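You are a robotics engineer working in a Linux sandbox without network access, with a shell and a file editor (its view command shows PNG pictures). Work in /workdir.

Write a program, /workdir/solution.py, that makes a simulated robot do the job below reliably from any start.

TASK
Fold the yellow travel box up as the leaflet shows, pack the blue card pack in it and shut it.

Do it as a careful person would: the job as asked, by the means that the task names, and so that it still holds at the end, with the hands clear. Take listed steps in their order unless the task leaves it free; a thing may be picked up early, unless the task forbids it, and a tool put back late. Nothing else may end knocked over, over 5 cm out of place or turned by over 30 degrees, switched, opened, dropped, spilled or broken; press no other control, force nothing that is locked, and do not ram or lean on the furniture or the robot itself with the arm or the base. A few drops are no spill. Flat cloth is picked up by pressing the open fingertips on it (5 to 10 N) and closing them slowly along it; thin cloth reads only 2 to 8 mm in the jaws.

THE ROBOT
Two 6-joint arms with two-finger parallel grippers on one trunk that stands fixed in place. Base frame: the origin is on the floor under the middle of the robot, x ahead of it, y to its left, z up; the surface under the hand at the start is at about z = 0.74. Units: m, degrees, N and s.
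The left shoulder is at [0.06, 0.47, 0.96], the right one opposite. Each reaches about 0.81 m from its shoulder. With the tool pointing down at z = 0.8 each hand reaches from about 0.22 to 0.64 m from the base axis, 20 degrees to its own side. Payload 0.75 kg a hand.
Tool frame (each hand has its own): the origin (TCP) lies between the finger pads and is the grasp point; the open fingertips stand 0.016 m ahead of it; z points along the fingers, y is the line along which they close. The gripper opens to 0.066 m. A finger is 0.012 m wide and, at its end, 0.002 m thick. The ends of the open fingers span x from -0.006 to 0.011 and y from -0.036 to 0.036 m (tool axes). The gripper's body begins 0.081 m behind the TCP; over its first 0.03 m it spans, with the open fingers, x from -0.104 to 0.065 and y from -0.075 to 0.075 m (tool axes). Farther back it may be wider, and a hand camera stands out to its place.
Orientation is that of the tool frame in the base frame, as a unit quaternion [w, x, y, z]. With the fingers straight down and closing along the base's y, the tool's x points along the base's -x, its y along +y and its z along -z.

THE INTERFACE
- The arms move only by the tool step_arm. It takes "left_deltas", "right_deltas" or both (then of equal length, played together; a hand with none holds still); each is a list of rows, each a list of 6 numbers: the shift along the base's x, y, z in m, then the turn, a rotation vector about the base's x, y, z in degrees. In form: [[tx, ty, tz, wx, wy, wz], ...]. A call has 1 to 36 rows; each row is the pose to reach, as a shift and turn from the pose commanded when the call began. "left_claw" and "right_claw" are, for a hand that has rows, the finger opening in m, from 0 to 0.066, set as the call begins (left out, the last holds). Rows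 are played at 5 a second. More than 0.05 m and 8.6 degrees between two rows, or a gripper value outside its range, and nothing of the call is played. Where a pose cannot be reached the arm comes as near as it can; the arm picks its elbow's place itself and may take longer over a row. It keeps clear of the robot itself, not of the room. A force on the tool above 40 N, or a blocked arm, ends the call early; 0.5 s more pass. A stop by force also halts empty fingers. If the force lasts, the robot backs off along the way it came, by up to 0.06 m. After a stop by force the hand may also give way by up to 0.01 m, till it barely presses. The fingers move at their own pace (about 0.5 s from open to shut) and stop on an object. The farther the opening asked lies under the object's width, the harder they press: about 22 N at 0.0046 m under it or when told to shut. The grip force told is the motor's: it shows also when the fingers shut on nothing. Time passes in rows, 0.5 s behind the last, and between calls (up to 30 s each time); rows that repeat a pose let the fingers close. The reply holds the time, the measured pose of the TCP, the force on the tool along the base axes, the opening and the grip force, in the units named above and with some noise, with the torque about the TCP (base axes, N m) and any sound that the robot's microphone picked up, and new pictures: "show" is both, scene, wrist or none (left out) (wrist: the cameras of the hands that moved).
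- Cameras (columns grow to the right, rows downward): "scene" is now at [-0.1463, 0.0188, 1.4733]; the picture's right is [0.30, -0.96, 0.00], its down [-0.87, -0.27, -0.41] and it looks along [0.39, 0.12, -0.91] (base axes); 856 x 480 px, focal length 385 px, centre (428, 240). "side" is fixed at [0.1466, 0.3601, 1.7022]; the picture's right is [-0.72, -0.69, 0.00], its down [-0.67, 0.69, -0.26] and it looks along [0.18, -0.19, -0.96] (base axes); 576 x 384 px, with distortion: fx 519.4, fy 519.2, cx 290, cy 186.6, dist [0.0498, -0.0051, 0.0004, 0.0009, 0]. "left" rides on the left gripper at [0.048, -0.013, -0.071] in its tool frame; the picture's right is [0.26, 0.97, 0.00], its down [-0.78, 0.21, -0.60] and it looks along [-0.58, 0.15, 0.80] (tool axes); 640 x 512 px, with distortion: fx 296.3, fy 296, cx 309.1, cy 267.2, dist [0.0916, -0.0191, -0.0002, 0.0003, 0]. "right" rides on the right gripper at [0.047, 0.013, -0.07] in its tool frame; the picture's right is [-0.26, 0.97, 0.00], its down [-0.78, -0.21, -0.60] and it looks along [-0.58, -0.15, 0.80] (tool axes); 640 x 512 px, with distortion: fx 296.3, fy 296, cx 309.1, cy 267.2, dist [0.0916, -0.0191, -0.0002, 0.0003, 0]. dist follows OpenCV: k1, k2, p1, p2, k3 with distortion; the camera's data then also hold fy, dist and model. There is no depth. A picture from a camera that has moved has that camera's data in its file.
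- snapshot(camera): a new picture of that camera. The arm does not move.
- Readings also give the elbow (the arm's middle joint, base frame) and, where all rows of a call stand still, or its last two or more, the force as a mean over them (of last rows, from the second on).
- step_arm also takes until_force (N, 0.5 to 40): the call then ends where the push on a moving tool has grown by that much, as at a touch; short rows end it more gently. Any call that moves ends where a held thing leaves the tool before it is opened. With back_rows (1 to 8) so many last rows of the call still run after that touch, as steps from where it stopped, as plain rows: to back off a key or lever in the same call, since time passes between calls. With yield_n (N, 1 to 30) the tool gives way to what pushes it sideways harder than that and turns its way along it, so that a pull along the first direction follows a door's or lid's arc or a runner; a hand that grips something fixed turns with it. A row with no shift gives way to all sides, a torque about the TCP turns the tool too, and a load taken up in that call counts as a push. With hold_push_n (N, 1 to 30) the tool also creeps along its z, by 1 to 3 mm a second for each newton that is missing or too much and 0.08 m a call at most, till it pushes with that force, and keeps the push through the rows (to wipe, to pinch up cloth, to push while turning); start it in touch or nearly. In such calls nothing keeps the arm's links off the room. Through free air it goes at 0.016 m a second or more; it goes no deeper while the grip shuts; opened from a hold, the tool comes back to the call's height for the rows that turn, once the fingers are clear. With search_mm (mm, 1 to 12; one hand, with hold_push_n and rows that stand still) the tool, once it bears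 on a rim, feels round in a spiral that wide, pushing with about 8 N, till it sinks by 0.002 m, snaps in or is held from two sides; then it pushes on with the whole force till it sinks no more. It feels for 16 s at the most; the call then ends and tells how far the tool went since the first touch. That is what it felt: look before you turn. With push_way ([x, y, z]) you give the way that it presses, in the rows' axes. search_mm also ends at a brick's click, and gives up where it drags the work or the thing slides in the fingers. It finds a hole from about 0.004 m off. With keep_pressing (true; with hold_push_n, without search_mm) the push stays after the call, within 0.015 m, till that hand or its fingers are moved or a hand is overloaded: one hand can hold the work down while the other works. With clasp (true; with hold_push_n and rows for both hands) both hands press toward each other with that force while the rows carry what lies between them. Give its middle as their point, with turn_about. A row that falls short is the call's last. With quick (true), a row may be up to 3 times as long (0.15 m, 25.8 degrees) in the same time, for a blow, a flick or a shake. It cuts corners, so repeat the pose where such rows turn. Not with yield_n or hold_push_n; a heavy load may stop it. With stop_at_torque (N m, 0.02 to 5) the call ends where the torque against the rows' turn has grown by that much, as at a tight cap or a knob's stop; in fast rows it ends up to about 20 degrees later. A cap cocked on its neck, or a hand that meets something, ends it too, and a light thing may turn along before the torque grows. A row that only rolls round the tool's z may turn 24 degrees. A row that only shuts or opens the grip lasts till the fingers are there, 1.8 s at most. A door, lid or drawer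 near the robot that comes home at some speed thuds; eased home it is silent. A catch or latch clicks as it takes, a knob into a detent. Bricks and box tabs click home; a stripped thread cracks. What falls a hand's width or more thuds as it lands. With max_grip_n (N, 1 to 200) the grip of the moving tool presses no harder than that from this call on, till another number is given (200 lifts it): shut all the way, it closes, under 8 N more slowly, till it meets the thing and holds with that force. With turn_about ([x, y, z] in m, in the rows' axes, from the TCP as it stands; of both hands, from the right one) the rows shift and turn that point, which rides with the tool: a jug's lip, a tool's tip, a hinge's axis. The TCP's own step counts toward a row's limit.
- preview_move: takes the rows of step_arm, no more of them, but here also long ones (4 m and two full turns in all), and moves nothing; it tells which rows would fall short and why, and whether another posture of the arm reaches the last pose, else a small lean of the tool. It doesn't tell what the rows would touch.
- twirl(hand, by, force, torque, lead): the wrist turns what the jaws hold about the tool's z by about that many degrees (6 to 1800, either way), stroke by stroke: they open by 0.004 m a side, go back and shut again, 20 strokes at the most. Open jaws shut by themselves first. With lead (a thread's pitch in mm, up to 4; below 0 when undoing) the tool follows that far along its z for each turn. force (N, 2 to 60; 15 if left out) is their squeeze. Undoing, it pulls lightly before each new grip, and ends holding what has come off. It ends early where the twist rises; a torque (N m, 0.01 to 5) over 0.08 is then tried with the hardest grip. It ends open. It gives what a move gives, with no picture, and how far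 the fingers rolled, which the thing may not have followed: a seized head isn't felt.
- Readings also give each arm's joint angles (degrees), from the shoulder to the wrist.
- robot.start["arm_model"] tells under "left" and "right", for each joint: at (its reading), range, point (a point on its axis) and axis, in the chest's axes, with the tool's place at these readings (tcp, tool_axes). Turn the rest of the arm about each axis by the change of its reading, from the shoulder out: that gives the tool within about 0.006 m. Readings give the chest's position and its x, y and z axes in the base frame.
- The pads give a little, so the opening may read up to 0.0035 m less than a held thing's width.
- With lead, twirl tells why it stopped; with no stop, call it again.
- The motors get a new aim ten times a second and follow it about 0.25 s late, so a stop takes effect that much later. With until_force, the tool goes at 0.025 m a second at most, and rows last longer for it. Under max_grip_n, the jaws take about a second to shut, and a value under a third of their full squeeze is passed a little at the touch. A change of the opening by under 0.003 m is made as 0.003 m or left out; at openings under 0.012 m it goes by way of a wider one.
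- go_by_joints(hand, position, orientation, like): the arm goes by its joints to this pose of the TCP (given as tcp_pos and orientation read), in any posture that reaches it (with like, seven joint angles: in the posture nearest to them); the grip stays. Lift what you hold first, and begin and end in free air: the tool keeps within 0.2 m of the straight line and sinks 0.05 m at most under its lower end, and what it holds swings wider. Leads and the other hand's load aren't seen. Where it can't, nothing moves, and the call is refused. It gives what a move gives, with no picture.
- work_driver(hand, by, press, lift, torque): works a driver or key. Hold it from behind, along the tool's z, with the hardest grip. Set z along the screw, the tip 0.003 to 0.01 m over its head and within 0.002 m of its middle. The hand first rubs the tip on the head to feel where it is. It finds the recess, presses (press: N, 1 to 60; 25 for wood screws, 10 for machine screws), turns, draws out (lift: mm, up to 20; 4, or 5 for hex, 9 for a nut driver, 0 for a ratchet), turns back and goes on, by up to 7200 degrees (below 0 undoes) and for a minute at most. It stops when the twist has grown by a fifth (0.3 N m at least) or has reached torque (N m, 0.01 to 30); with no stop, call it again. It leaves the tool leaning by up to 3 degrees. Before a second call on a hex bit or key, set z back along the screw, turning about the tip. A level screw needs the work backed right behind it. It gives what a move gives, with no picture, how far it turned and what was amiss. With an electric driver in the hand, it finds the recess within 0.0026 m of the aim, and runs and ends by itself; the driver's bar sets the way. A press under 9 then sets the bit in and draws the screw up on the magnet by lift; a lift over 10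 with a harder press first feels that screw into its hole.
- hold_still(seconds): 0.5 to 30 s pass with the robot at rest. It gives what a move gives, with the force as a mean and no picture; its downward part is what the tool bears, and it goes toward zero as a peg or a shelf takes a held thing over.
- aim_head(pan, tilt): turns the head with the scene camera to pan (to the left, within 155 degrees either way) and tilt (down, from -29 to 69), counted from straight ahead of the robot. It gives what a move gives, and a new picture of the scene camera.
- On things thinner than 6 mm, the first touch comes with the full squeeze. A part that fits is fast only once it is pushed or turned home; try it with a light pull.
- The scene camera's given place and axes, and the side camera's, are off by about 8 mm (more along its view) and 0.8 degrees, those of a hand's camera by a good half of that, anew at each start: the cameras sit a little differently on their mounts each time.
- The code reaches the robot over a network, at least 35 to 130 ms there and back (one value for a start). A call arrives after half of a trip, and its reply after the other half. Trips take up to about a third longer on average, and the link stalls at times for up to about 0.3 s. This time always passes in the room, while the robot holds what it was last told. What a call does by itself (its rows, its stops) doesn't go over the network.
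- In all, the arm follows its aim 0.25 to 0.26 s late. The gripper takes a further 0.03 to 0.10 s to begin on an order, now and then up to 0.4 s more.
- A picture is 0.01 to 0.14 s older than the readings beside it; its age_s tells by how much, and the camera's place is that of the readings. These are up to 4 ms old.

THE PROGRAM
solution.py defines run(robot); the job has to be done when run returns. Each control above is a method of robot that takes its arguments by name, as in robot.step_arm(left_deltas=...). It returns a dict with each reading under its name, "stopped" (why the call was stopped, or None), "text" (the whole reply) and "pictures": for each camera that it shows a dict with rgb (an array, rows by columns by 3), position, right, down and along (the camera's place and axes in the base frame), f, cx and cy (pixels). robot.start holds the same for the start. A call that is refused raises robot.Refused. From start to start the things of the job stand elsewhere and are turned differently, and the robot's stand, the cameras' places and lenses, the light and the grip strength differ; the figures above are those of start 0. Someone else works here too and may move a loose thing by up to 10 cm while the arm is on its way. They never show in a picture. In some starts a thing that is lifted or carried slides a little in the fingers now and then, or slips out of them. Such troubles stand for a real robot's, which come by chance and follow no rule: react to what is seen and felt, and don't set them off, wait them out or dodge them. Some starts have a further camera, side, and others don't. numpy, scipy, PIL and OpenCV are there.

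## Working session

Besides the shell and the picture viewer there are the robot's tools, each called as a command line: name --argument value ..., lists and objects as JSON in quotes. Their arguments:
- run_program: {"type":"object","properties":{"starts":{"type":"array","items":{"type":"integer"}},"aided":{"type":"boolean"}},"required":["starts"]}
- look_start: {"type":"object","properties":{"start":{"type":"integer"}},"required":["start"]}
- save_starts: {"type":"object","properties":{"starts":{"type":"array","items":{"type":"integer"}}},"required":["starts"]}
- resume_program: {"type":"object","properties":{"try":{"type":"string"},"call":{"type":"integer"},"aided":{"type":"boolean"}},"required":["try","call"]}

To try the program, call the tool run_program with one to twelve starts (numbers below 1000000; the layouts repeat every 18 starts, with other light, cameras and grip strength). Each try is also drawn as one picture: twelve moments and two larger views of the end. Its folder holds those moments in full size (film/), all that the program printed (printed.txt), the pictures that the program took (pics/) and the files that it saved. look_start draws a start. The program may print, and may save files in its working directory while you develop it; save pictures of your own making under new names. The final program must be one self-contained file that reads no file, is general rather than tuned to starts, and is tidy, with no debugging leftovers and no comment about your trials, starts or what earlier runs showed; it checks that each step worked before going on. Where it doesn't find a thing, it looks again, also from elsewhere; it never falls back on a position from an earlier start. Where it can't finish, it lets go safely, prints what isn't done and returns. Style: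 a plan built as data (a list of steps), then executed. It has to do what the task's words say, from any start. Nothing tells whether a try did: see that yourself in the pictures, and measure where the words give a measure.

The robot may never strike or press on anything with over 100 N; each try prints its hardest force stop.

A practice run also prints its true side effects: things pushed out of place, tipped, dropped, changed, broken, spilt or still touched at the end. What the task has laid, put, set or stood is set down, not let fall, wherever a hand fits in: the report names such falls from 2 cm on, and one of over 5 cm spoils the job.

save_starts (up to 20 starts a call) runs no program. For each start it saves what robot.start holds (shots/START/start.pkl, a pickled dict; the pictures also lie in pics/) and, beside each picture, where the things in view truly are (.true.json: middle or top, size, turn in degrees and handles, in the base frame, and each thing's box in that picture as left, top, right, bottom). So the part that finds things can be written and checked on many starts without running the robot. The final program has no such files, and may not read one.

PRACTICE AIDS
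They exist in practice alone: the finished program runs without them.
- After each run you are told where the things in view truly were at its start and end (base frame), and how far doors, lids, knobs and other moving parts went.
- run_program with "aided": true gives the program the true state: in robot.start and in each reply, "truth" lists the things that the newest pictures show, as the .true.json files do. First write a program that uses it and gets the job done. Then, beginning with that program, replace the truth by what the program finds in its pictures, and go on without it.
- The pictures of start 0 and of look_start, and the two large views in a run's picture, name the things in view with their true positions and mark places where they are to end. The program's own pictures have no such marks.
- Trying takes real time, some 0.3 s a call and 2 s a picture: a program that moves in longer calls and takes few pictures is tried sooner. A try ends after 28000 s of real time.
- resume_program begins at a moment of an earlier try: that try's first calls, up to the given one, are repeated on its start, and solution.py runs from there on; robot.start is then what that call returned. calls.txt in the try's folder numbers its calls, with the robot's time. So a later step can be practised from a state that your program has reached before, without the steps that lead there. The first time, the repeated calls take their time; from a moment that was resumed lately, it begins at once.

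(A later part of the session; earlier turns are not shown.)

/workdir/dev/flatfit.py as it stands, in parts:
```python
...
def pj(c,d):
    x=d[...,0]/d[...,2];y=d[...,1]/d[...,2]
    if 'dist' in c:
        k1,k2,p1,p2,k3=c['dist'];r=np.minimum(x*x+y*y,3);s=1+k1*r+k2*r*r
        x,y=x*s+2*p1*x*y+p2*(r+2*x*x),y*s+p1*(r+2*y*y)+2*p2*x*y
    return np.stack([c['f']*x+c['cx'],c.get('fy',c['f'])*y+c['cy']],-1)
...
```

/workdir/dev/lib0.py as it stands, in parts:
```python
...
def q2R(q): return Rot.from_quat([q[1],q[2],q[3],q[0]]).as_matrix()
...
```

View /workdir/pics/t.png

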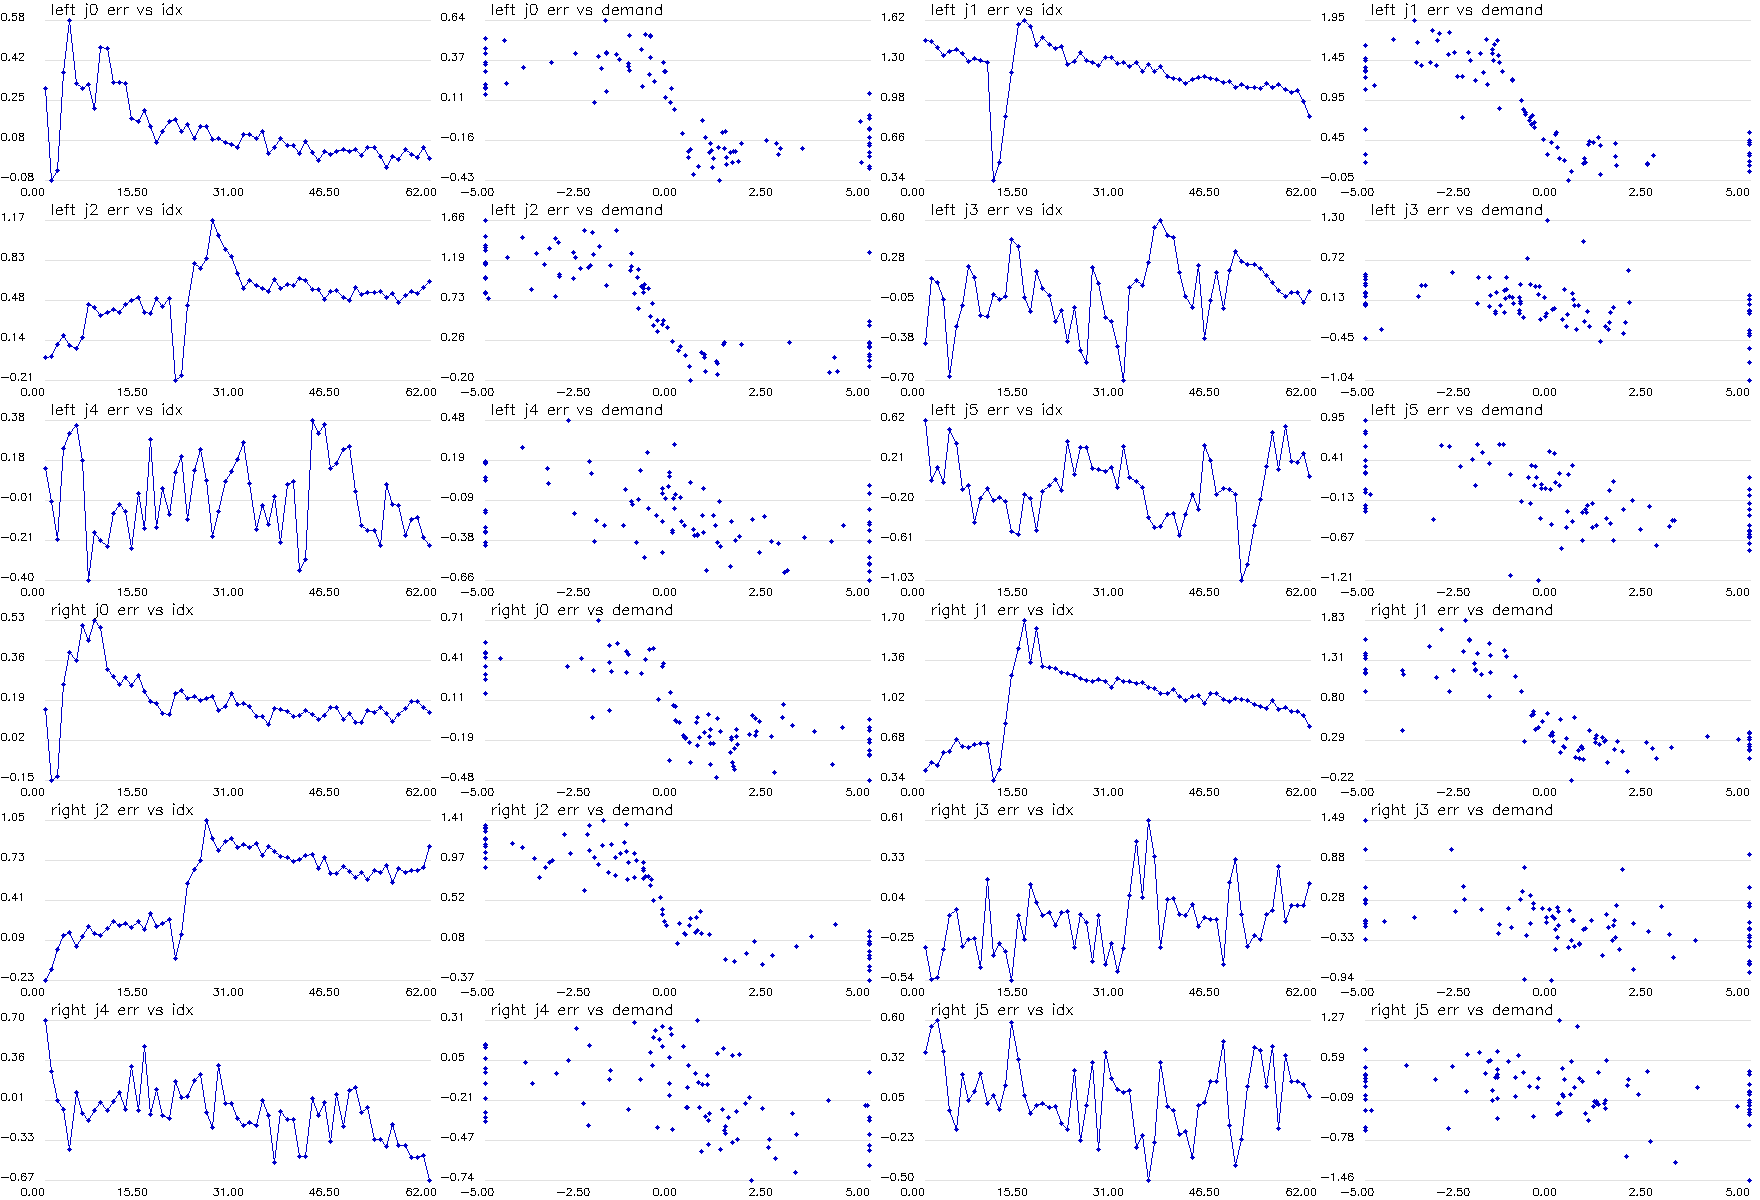

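```bash
cd /workdir && cat > dev/fingfit.py <<'E'
import pickle,numpy as np,cv2,sys
sys.path.insert(0,'dev')
from lib0 import q2R
from flatfit import pj
from scipy.spatial.transform import Rotation as Rot
from scipy.ndimage import map_coordinates
from scipy.optimize import least_squares
np.set_printoptions(precision=2,suppress=True,linewidth=170)
items=[]
def add(key,d,h):
    c=d['pictures'][h];R=q2R(d[h+'_orientation']);p=np.array(d[h+'_tcp_pos'])
    items.append(dict(key=key,c=c,w=d[h+'_grip_width'],R=R.T@np.array([c['right'],c['down'],c['along']]).T,p=R.T@(c['position']-p),g=cv2.GaussianBlur(c['rgb'].max(2).astype(np.float32),(0,0),.8)))
for s in range(18):
    d=pickle.load(open(f'shots/{s}/start.pkl','rb'))
    for h in('left','right'): add((s,h),d,h)
for s in (9,27):
    for h in('left','right'):
        for k in range(12): add((s,h),pickle.load(open(f'runs/003_start{s}/{h}{k}.pkl','rb')),h)
for it in items[:8]: print(it['key'],it['p']*1000,it['R'][:,2],it['c']['f'],it['c']['cx'],it['c']['cy'])
def edges(sh,w):
    x0,x1,a0,a1,b0,b1,t,y0=sh;P=[];T=[];N=[]
    for sg in(1,-1):
        for s in np.arange(2,36,2)/1000:
            P+=[[x0-a0*s,sg*(w/2+y0+b0*s),.016-s],[x1+a1*s,sg*(w/2+y0+t+b1*s),.016-s],[x1+a1*s,sg*(w/2+y0+b0*s),.016-s],[x0-a0*s,sg*(w/2+y0+t+b1*s),.016-s]]
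            T+=[[-a0,sg*b0,-1],[a1,sg*b1,-1],[a1,sg*b0,-1],[-a0,sg*b1,-1]];N+=[[-1,-sg,0],[1,sg,0],[1,-sg,0],[-1,sg,0]]
        for f in np.linspace(.15,.85,8):
            P+=[[x0+(x1-x0)*f,sg*(w/2+y0),.016],[x0+(x1-x0)*f,sg*(w/2+y0+t),.016]];T+=[[1,0,0]]*2;N+=[[0,-sg,1],[0,sg,1]]
    return np.array(P),np.array(T),np.array(N,float)
def hull(sh,w,sg):
    x0,x1,a0,a1,b0,b1,t,y0=sh
    return np.array([[x,sg*(w/2+y0+y),.016-s] for s in(0,.045) for x in(x0-a0*s,x1+a1*s) for y in(b0*s,t+b1*s)])
keys=sorted({it['key'] for it in items});sh=np.array([-.0015,.0085,.25,.33,.07,.44,.001,0]);M={k:np.zeros(6) for k in keys}
def pr(it,P,m): return pj(it['c'],(P-it['p']-m[:3])@(Rot.from_rotvec(m[3:]).as_matrix()@it['R']))
for r in(45,30,20,12,8,5,4,3):
    A=[];b=[];n=8+6*len(keys);E=[]
    for it in items:
        m=M[it['key']];P,T,N=edges(sh,it['w']);a=pr(it,P,m);t=pr(it,P+T*1e-4,m)-a;t/=np.linalg.norm(t,axis=1)[:,None];nn=t[:,::-1]*[1,-1]
        hs=[cv2.convexHull(pr(it,hull(sh,it['w'],sg),m).astype(np.float32)) for sg in(1,-1)]
        ins=lambda q:max(cv2.pointPolygonTest(hh,(float(q[0]),float(q[1])),True) for hh in hs)
        i1=np.array([ins(q) for q in a+nn*5]);i2=np.array([ins(q) for q in a-nn*5]);nn*=np.where(i1<i2,1,-1)[:,None];ok=np.minimum(i1,i2)<-3.5
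        s=np.arange(-r-3,r+3.1,.5);S=a[:,None]+nn[:,None]*s[:,None];g=map_coordinates(it['g'],[S[...,1],S[...,0]],order=1,cval=np.nan)
        sc=np.nan_to_num((g[:,10:]-g[:,:-10])*(g[:,:-10]<70));i=sc.argmax(1);k=np.arange(len(i));ok&=sc[k,i]>35
        w=g[k[:,None],i[:,None]+np.arange(11)];fr=np.clip((w-w[:,-1:])/(w[:,:1]-w[:,-1:]+1e-9),0,1);d=s[i]+(fr.sum(1)-.5)*.5;ok&=np.isfinite(d)
        J=np.zeros((len(P),n));o=8+6*keys.index(it['key'])
        for j in range(8): J[:,j]=((pr(it,edges(sh+np.eye(8)[j]*1e-5,it['w'])[0],m)-a)*nn).sum(1)/1e-5
        for j in range(6): J[:,o+j]=((pr(it,P,m+np.eye(6)[j]*1e-5)-a)*nn).sum(1)/1e-5
        A.append(J[ok]);b.append(d[ok]);it['vis']=(a[ok],a[ok]+nn[ok]*d[ok,None])
    A=np.vstack(A);b=np.concatenate(b);sg=np.r_[[.002,.002,.05,.05,.05,.05,.001,.001] if r<15 else [1e-6]*8,([.004]*3+[.007]*3)*len(keys)];cur=np.r_[np.zeros(8),np.concatenate([M[k] for k in keys])];x=np.zeros(n)
    for q in range(8):
        w=.1/(1+((b-A@x)/max(.7,r/(1+q)))**2);x=np.linalg.solve(A.T@(A*w[:,None])+np.diag(1/sg**2),A.T@(b*w)-cur/sg**2)
    sh=sh+x[:8]
    for i,k in enumerate(keys): M[k]=M[k]+x[8+6*i:14+6*i]
    print(r,len(b),np.median(abs(b-A@x)).round(2),sh*[1e3,1e3,1,1,1,1,1e3,1e3])
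m=np.array([M[k] for k in keys])*[1e3,1e3,1e3,57.3,57.3,57.3];print(m.mean(0),m.std(0));print({k:m[i].round(1).tolist() for i,k in enumerate(keys) if k[0] in(9,27)})
out=[]
for it in [items[i] for i in(0,3,36,37,38,39)]:
    im=(255*(it['c']['rgb']/255.)**.6).astype(np.uint8).copy()
    for q in it['vis'][0]: cv2.circle(im,tuple(np.int32(q+.5)),1,(255,0,0),-1)
    out.append(im[100:450])
cv2.imwrite('pics/t.png',np.vstack([np.hstack(out[:3]),np.hstack(out[3:])])[...,::-1])
E
python3 dev/fingfit.py
```

```text
(0, 'left') [ 47.61 -12.69 -70.75] [-0.58  0.15  0.8 ] 296.3 309.1 267.2
(0, 'right') [ 47.23  12.83 -69.93] [-0.58 -0.15  0.8 ] 296.3 309.1 267.2
(1, 'left') [ 48.31 -13.63 -70.55] [-0.58  0.15  0.8 ] 296.3 309.1 267.2
(1, 'right') [ 47.82  12.36 -70.8 ] [-0.58 -0.15  0.8 ] 296.3 309.1 267.2
(2, 'left') [ 47.72 -12.37 -70.74] [-0.58  0.15  0.8 ] 296.3 309.1 267.2
(2, 'right') [ 47.8   13.32 -70.63] [-0.58 -0.15  0.8 ] 296.3 309.1 267.2
(3, 'left') [ 48.48 -12.07 -70.51] [-0.58  0.15  0.8 ] 296.3 309.1 267.2
(3, 'right') [ 48.7   12.37 -70.57] [-0.58 -0.15  0.8 ] 296.3 309.1 267.2
45 5956 1.42 [-1.5   8.5   0.25  0.33  0.07  0.44  1.    0.  ]
30 6297 1.19 [-1.5   8.5   0.25  0.33  0.07  0.44  1.    0.  ]
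20 6323 1.18 [-1.5   8.5   0.25  0.33  0.07  0.44  1.    0.  ]
12 6335 0.3 [-1.67  8.74  0.34  0.19  0.09  0.45  0.1  -0.1 ]
8 7380 0.27 [-1.58  8.87  0.34  0.19  0.09  0.46  0.01 -0.09]
5 7376 0.28 [-1.54  8.91  0.34  0.19  0.09  0.46  0.01 -0.1 ]
4 7374 0.28 [-1.53  8.92  0.34  0.19  0.09  0.46  0.01 -0.11]
3 7376 0.28 [-1.53  8.92  0.34  0.19  0.09  0.46  0.01 -0.11]
[-0.   -0.47 -0.45  0.03 -0.   -0.02] [4.   2.86 5.49 0.15 0.08 0.2 ]
{(9, 'left'): [9.5, 0.2, -4.1, 0.3, 0.2, 0.0], (9, 'right'): [-1.7, 2.1, 5.4, 0.2, -0.1, 0.1], (27, 'left'): [6.4, 6.6, -10.6, 0.1, -0.2, -0.2], (27, 'right'): [-2.0, 2.9, -1.2, 0.2, 0.0, -0.5]}
```

View /workdir/pics/t.png

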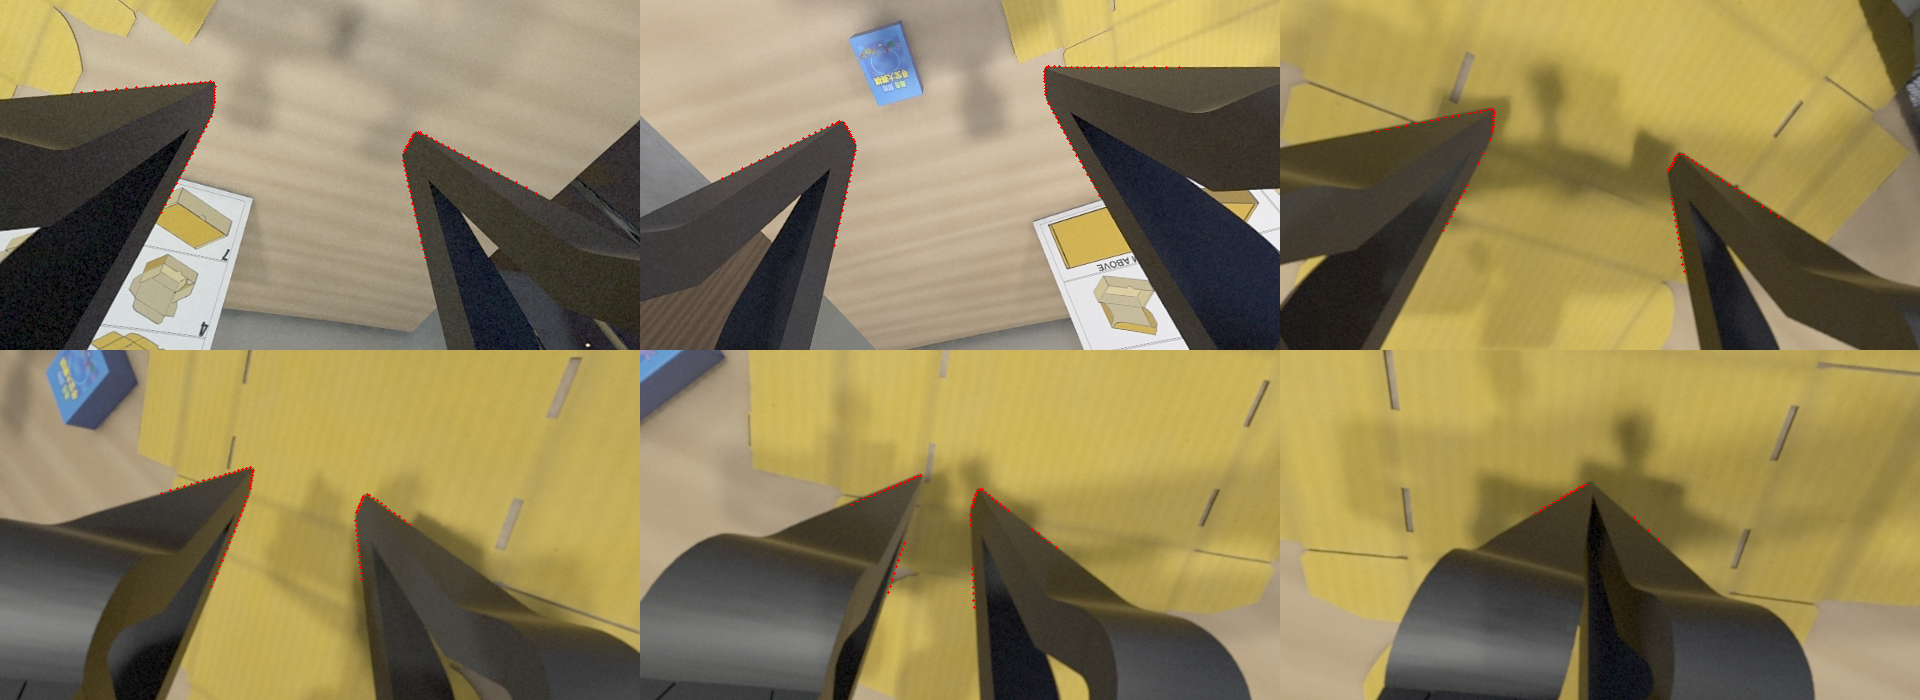

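```bash
cd /workdir && cat > dev/playfit.py <<'E'
import pickle,numpy as np,sys
sys.path.insert(0,'dev');from kin import Kin
from scipy.optimize import least_squares
np.set_printoptions(precision=2,suppress=True,linewidth=170)
L=pickle.load(open('runs/004_start15/log.pkl','rb'));st=pickle.load(open('shots/15/start.pkl','rb'))
for h in('left','right'):
    K=Kin(st,h);qc=np.array([l[h][0] for l in L]);q=np.array([l[h][1] for l in L]);F=[K.fk(a) for a in q]
    def grav(f):
        p,R,J,A,P=f
        ms=[(1,.8,(P[1]+P[2])/2),(2,.35,P[2]*.7+P[4]*.3),(3,.4,P[2]*.25+P[4]*.75),(4,.1,P[4]),(5,.65,p+R@[-.015,0,-.1])]
        return np.array([sum(A[j]@np.cross(c-P[j],[0,0,-9.81*m]) for k,m,c in ms if k>=j) for j in range(6)])
    G=np.array([grav(f) for f in F]);I=np.arange(63,len(L));R=[]
    for j in range(6):
        def res(x):
            c=np.degrees(qc[I,j])+x[0]+x[1]*G[I,j];return np.degrees(q[I,j])-np.clip(np.degrees(q[I-1,j]),c-x[2],c+x[2])
        s=least_squares(res,[0.1,0.1,.3]);R.append(s.fun);print(h,j,s.x.round(3),'rms',s.fun.std().round(2),'G',G[I,j].min().round(2),G[I,j].max().round(2))
    R=np.radians(np.array(R).T);C=np.array([F[i][2]@r for i,r in zip(I,R)])*[1e3,1e3,1e3,57.3,57.3,57.3]
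    print('cart rms',C.std(0),'big',C[::3].std(0),'lag1',[round(np.corrcoef(C[1:,k],C[:-1,k])[0,1],2) for k in range(6)])
    d=np.array([F[i][2]@(q[i]-q[i-1]) for i in range(1,63) if L[i]['tag'].endswith(' 0')])*[1e3,1e3,1e3,57.3,57.3,57.3];print('repeat',d.std(0))
    d=np.array([F[i][2]@(q[i]-q[i-1]) for i in range(52,60)])*[1e3,1e3,1e3,57.3,57.3,57.3];print('roll only',d.std(0))
    T=np.array([F[i][2].T@np.r_[L[i][h][2],L[i][h][3]] for i in I]);print('tau std',T.std(0),'F std',np.std([L[i][h][2] for i in I],0))
E
python3 dev/playfit.py
```

```text
left 0 [0.07 0.1  0.28] rms 0.12 G 0.0 0.0
left 1 [-0.06  0.16  0.56] rms 0.26 G 3.72 6.76
left 2 [ 0.66 -0.    0.52] rms 0.23 G 1.81 3.2
left 3 [0.04 0.01 0.16] rms 0.3 G -0.38 0.19
left 4 [-0.24  0.54  0.11] rms 0.18 G -0.36 0.41
left 5 [-0.03 -2.8   0.27] rms 0.36 G -0.01 0.07
cart rms [1.08 0.92 1.57 0.23 0.21 0.23] big [1.37 1.06 2.1  0.31 0.24 0.21] lag1 [np.float64(0.13), np.float64(0.16), np.float64(0.05), np.float64(0.17), np.float64(-0.02), np.float64(0.02)]
repeat [0.15 0.14 0.29 0.06 0.07 0.06]
roll only [0.31 0.17 0.09 0.04 0.18 0.34]
tau std [0.3  0.43 0.78 0.15 0.42 0.04] F std [1.78 1.59 1.17]
right 0 [0.1  0.1  0.28] rms 0.14 G 0.0 0.0
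right 1 [0.02 0.15 0.54] rms 0.18 G 3.5 6.95
right 2 [0.03 0.2  0.49] rms 0.17 G 2.1 3.17
right 3 [0.04 0.6  0.15] rms 0.39 G -0.35 0.1
right 4 [-0.17  0.28  0.14] rms 0.21 G -0.24 0.39
right 5 [ 0.11 -1.54  0.13] rms 0.43 G -0.01 0.07
cart rms [0.85 0.84 1.13 0.16 0.2  0.22] big [0.87 1.06 1.49 0.17 0.23 0.25] lag1 [np.float64(0.03), np.float64(0.22), np.float64(-0.11), np.float64(-0.14), np.float64(-0.07), np.float64(0.22)]
repeat [0.27 0.24 0.29 0.11 0.07 0.14]
roll only [0.22 0.28 0.17 0.13 0.15 0.27]
tau std [0.28 0.42 0.8  0.13 0.39 0.04] F std [1.75 1.52 1.09]
```

```bash
mkdir -p /workdir/src && cd /workdir
cat > src/10_geometry.py <<'E'
"""Folds the yellow travel box as the leaflet shows, packs the blue card pack and shuts the lid."""
from dataclasses import dataclass, field

import cv2
import numpy as np
from scipy.ndimage import map_coordinates
from scipy.spatial import ConvexHull
from scipy.spatial.transform import Rotation

MM = 0.001
DEG = np.pi / 180
HANDS = ("left", "right")
SIDE = {"left": 1, "right": -1}
TABLE_Z = 0.74
X, Y, Z = np.eye(3)


class Failed(Exception):
    """A step could not be done."""


# ---------------------------------------------------------------- geometry

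def turn(vector):
    """Rotation matrix of a rotation vector (radians)."""
    x, y, z = vector
    angle = np.sqrt(x * x + y * y + z * z)
    if angle < 1e-12:
        return np.eye(3)
    k = np.array([[0, -z, y], [z, 0, -x], [-y, x, 0]]) / angle
    return np.eye(3) + np.sin(angle) * k + (1 - np.cos(angle)) * k @ k


def rotvec(matrix):
    return Rotation.from_matrix(matrix).as_rotvec()


def unit(vector):
    vector = np.asarray(vector, float)
    return vector / np.linalg.norm(vector, axis=-1, keepdims=True)


class Pose:
    """A rigid transform; `a @ b` chains two of them and `a(points)` maps points."""

    def __init__(self, p=(0, 0, 0), R=np.eye(3)):
        self.p, self.R = np.array(p, float), np.array(R, float)

    def __matmul__(self, other):
        return Pose(self.R @ other.p + self.p, self.R @ other.R)

    def __call__(self, points):
        return np.asarray(points) @ self.R.T + self.p

    def inverse(self):
        return Pose(-self.R.T @ self.p, self.R.T)

    def toward(self, other, share):
        return Pose(self.p + share * (other.p - self.p), turn(share * rotvec(other.R @ self.R.T)) @ self.R)

    def gap(self, other):
        return np.linalg.norm(other.p - self.p), np.linalg.norm(rotvec(other.R @ self.R.T))


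def about(point, vector):
    """The turn by a rotation vector about a point."""
    R = turn(vector)
    return Pose(point - R @ point, R)


class Kinematics:
    """One arm's six joints, from the model that the robot gives."""
    JOINTS = [0, 1, 3, 4, 5, 6]

    def __init__(self, start, hand):
        model = start["arm_model"][hand]
        chest = Pose(start["chest position"], np.array(start["chest axes"]).T)
        self.zero = np.array(model["at"])[self.JOINTS] * DEG
        self.range = np.array(model["range"])[self.JOINTS] * DEG
        self.points = chest(np.array(model["point"])[self.JOINTS])
        self.axes = unit(np.array(model["axis"])[self.JOINTS] @ chest.R.T)
        self.tool = chest @ Pose(model["tcp"], turn(rotvec(np.array(model["tool_axes"]).T)))

    def forward(self, q):
        """The tool's pose, and each joint's axis and a point on it."""
        link, axes, points = Pose(), [], []
        for axis, point, angle in zip(self.axes, self.points, q - self.zero):
            axes.append(link.R @ axis)
            points.append(link(point))
            link = link @ about(point, axis * angle)
        return link @ self.tool, np.array(axes), np.array(points)

    def pose(self, q):
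        return self.forward(q)[0]

    def solve(self, goal, q):
        """The joint angles nearest to q that give the pose, and how far they miss it."""
        q = np.array(q, float)
        for _ in range(40):
            pose, axes, points = self.forward(q)
            miss = np.r_[goal.p - pose.p, 0.2 * rotvec(goal.R @ pose.R.T)]
            if np.abs(miss).max() < 1e-5:
                break
            J = np.vstack([np.cross(axes, pose.p - points).T, 0.2 * axes.T])
            step = np.linalg.solve(J.T @ J + 1e-5 * np.eye(6), J.T @ miss)
            q = np.clip(q + step * min(1, 0.3 / np.abs(step).max()), *self.range.T)
        return q, np.linalg.norm(miss)

    def gravity(self, q):
        """Roughly the torque of the arm's weight on each joint (N m)."""
        pose, axes, points = self.forward(q)
        masses = [(1, 0.8, (points[1] + points[2]) / 2), (2, 0.35, 0.7 * points[2] + 0.3 * points[4]),
                  (3, 0.4, 0.25 * points[2] + 0.75 * points[4]), (4, 0.1, points[4]),
                  (5, 0.65, pose([-0.015, 0, -0.1]))]
        torque = np.zeros(6)
        for link, mass, place in masses:
            arms = np.cross(place - points[:link + 1], -9.81 * mass * Z)
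            torque[:link + 1] += (axes[:link + 1] * arms).sum(1)
        return torque


# The gripper, in its tool frame.
TIP_Z = 16 * MM
TIP_X = 3.7 * MM
WIDE_OPEN = 0.066


def finger_corner(back, side, face, sign, width):
    """A corner of a finger's section `back` from its tip: side -1/+1 along x, face 0 inner, 1 outer."""
    x = -1.5 * MM - 0.34 * back if side < 0 else 8.9 * MM + 0.19 * back
    return np.array([x, sign * (width / 2 + (0.46 if face else 0.09) * back), TIP_Z - back])


def block(xs, ys, zs):
    return np.array([[x, y, z] for x in xs for y in ys for z in zs]) * MM


def gripper_parts(width):
    """Corners of the convex parts of a hand."""
    parts = []
    for sign in (1, -1):
        inner = sign * (width / 2 / MM + np.array([5, 26]))
        parts.append(np.array([finger_corner(back, side, face, sign, width)
                               for back in (0, 48 * MM) for side in (-1, 1) for face in (0, 1)]))
        parts.append(np.vstack([parts[-1][4:], block((-22, 33), inner, (-42, -52)), block((-20, 20), inner, (-70,))]))
    return parts + [block((-28, 25), (-75, 75), (-100, -70)), block((-35, 35), (-38, 38), (-200, -100)),
                    block((-104, -28), (-24, 24), (-132, -86)), block((25, 66), (-26, 26), (-90, -64))]
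E
cat > src/20_box.py <<'E'


# ---------------------------------------------------------------- the box
# Its frame: origin in the middle of the floor, u toward the lid, v to the left, w up. Outlines are in mm.

CARD = 1.6 * MM


@dataclass
class Panel:
    parent: str
    pivot: np.ndarray
    axis: np.ndarray
    outline: np.ndarray


def make_panels():
    def mirrored(half):
        return half + [(u, -v) for u, v in half[::-1]]

    def panel(parent, pivot, axis, outline):
        return Panel(parent, np.array([*pivot, 0]) * MM, axis, np.array(outline, float) * MM)

    ear = [(57.5, 88.4), (57.5, 135.5), (61, 139), (86.5, 139), (100, 114), (101.5, 88.4)]
    panels = {
        "floor": panel(None, (0, 0), Z, mirrored([(-56, 90.6), (56, 90.6)])),
        "front": panel("floor", (-56, 0), Y, mirrored(
            [(-92, 1.5), (-93.5, 5.5), (-97.5, 9.5), (-103, 11), (-103, 88.4), (-56, 88.4)])),
        "back": panel("floor", (56, 0), -Y, mirrored([(56, 88.4), (103, 88.4), (103, 82.8)])),
        "lid": panel("back", (103, 0), -Y, mirrored([(103, 82.8), (212.7, 82.8), (212.7, 77)])),
        "tuck": panel("lid", (212.7, 0), -Y, mirrored([(212.7, 77), (235, 77), (245, 74), (252, 67), (254.7, 57)])),
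    }
    for hand, sign in SIDE.items():
        for name, parent, hinge, outline in [
            ("front ear", "front", 88.4, [(-u, v) for u, v in ear]),
            ("back ear", "back", 88.4, ear),
            ("outer", "floor", 90.6, [(-55.3, 90.6), (-55.3, 137.8), (55.3, 137.8), (55.3, 90.6)]),
            ("top", hand + " outer", 137.8, [(-54.5, 137.8), (-54.5, 142.6), (54.5, 142.6), (54.5, 137.8)]),
            ("inner", hand + " top", 142.6, [(-54.3, 142.6), (-51.5, 188), (51.5, 188), (54.3, 142.6)]),
            ("wing", "lid", 82.8, [(104.5, 82.8), (107, 92), (115.5, 102), (130, 112.5), (155, 120.5),
                                   (196.5, 120.5), (209.5, 82.8)]),
        ]:
            panels[f"{hand} {name}"] = panel(parent, (0, sign * hinge), sign * X, [(u, sign * v) for u, v in outline])
    return panels


PANELS = make_panels()
NAMES = list(PANELS)
CREASES = NAMES[1:]
SLOTS = [np.array([(a * 18, b * 83), (a * 42, b * 83), (a * 42, b * 87), (a * 18, b * 87)]) * MM
         for a in (1, -1) for b in (1, -1)]


def carried_by(name):
    """The creases that move a panel."""
    return [] if name == "floor" else [name] + carried_by(PANELS[name].parent)


def fold(frame, angles):
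    """Each panel's pose, for the box's frame and its creases' angles."""
    poses = {"floor": frame}
    for name in CREASES:
        panel = PANELS[name]
        poses[name] = poses[panel.parent] @ about(panel.pivot, panel.axis * angles.get(name, 0))
    return poses


class Blank:
    """The flat blank as a map of panels, and points along the panels' rims."""
    CELL = 0.25 * MM
    CORNER = np.array([-110, -200]) * MM

    def __init__(self):
        self.map = np.full((1600, 1500), -1, np.int32)
        loops = [(k, PANELS[name].outline) for k, name in enumerate(NAMES)] + [(-1, slot) for slot in SLOTS]
        for label, loop in loops:
            cv2.fillPoly(self.map, [np.int32(np.round((loop - self.CORNER) / self.CELL))], label)
        rims = []
        for label, loop in loops:
            for a, b in zip(loop, np.roll(loop, -1, 0)):
                count = int(np.linalg.norm(b - a) / (3 * MM))
                normal = unit([b[1] - a[1], a[0] - b[0]])
                for share in (np.arange(count) + 0.5) / max(count, 1):
                    point = a + share * (b - a)
                    out = normal if self.label(point - 0.6 * MM * normal) == max(label, 0) else -normal
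                    beyond = self.label(point + 0.6 * MM * out)
                    if beyond < max(label, 0):
                        rims.append((max(label, 0), beyond, *point, 0, *out, 0))
        rims = np.array(rims)
        self.panel, self.hinged = rims[:, 0].astype(int), rims[:, 1] >= 0
        self.point, self.normal = rims[:, 2:5], rims[:, 5:]

    def label(self, points):
        cells = np.nan_to_num((np.asarray(points)[..., :2] - self.CORNER) / self.CELL + 0.5)
        cells = np.clip(cells, 0, [1499, 1599]).astype(int)
        return self.map[cells[..., 1], cells[..., 0]]

    def cast(self, poses, origin, rays):
        """The first panel that each ray meets (-1 for none), and how far off."""
        label, reach = np.full(rays.shape[:-1], -1), np.full(rays.shape[:-1], np.inf)
        for k, name in enumerate(NAMES):
            start, way = poses[name].inverse()(origin), rays @ poses[name].R
            length = -start[2] / np.where(np.abs(way[..., 2]) < 1e-9, 1e-9, way[..., 2])
            hit = (length > 0) & (length < reach) & (self.label(start + length[..., None] * way) == k)
            label[hit], reach[hit] = k, length[hit]
        return label, reach


BLANK = Blank()
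E
python3 - <<'E'
import json,pickle,numpy as np
# robot plate edge: intersect two views
for s,cam,px in((0,'scene',[(205,158),(850,333)]),(0,'side',[(215,382),(574,8)])):
    c=pickle.load(open(f'/workdir/shots/{s}/start.pkl','rb'))['pictures'][cam]
    for u,v in px:
        d=c['along']+(u-c['cx'])/c['f']*c['right']+(v-c['cy'])/c['f']*c['down']
        print(cam,[(c['position']+d*(z-c['position'][2])/d[2]).round(3) for z in(.80,.833,.87)])
E
```

```text
scene [array([0.181, 0.613, 0.8  ]), array([0.165, 0.584, 0.833]), array([0.147, 0.551, 0.87 ])]
scene [array([ 0.187, -0.641,  0.8  ]), array([ 0.17 , -0.609,  0.833]), array([ 0.152, -0.573,  0.87 ])]
side [array([0.176, 0.506, 0.8  ]), array([0.175, 0.5  , 0.833]), array([0.174, 0.494, 0.87 ])]
side [array([ 0.168, -0.474,  0.8  ]), array([ 0.167, -0.444,  0.833]), array([ 0.166, -0.41 ,  0.87 ])]
```

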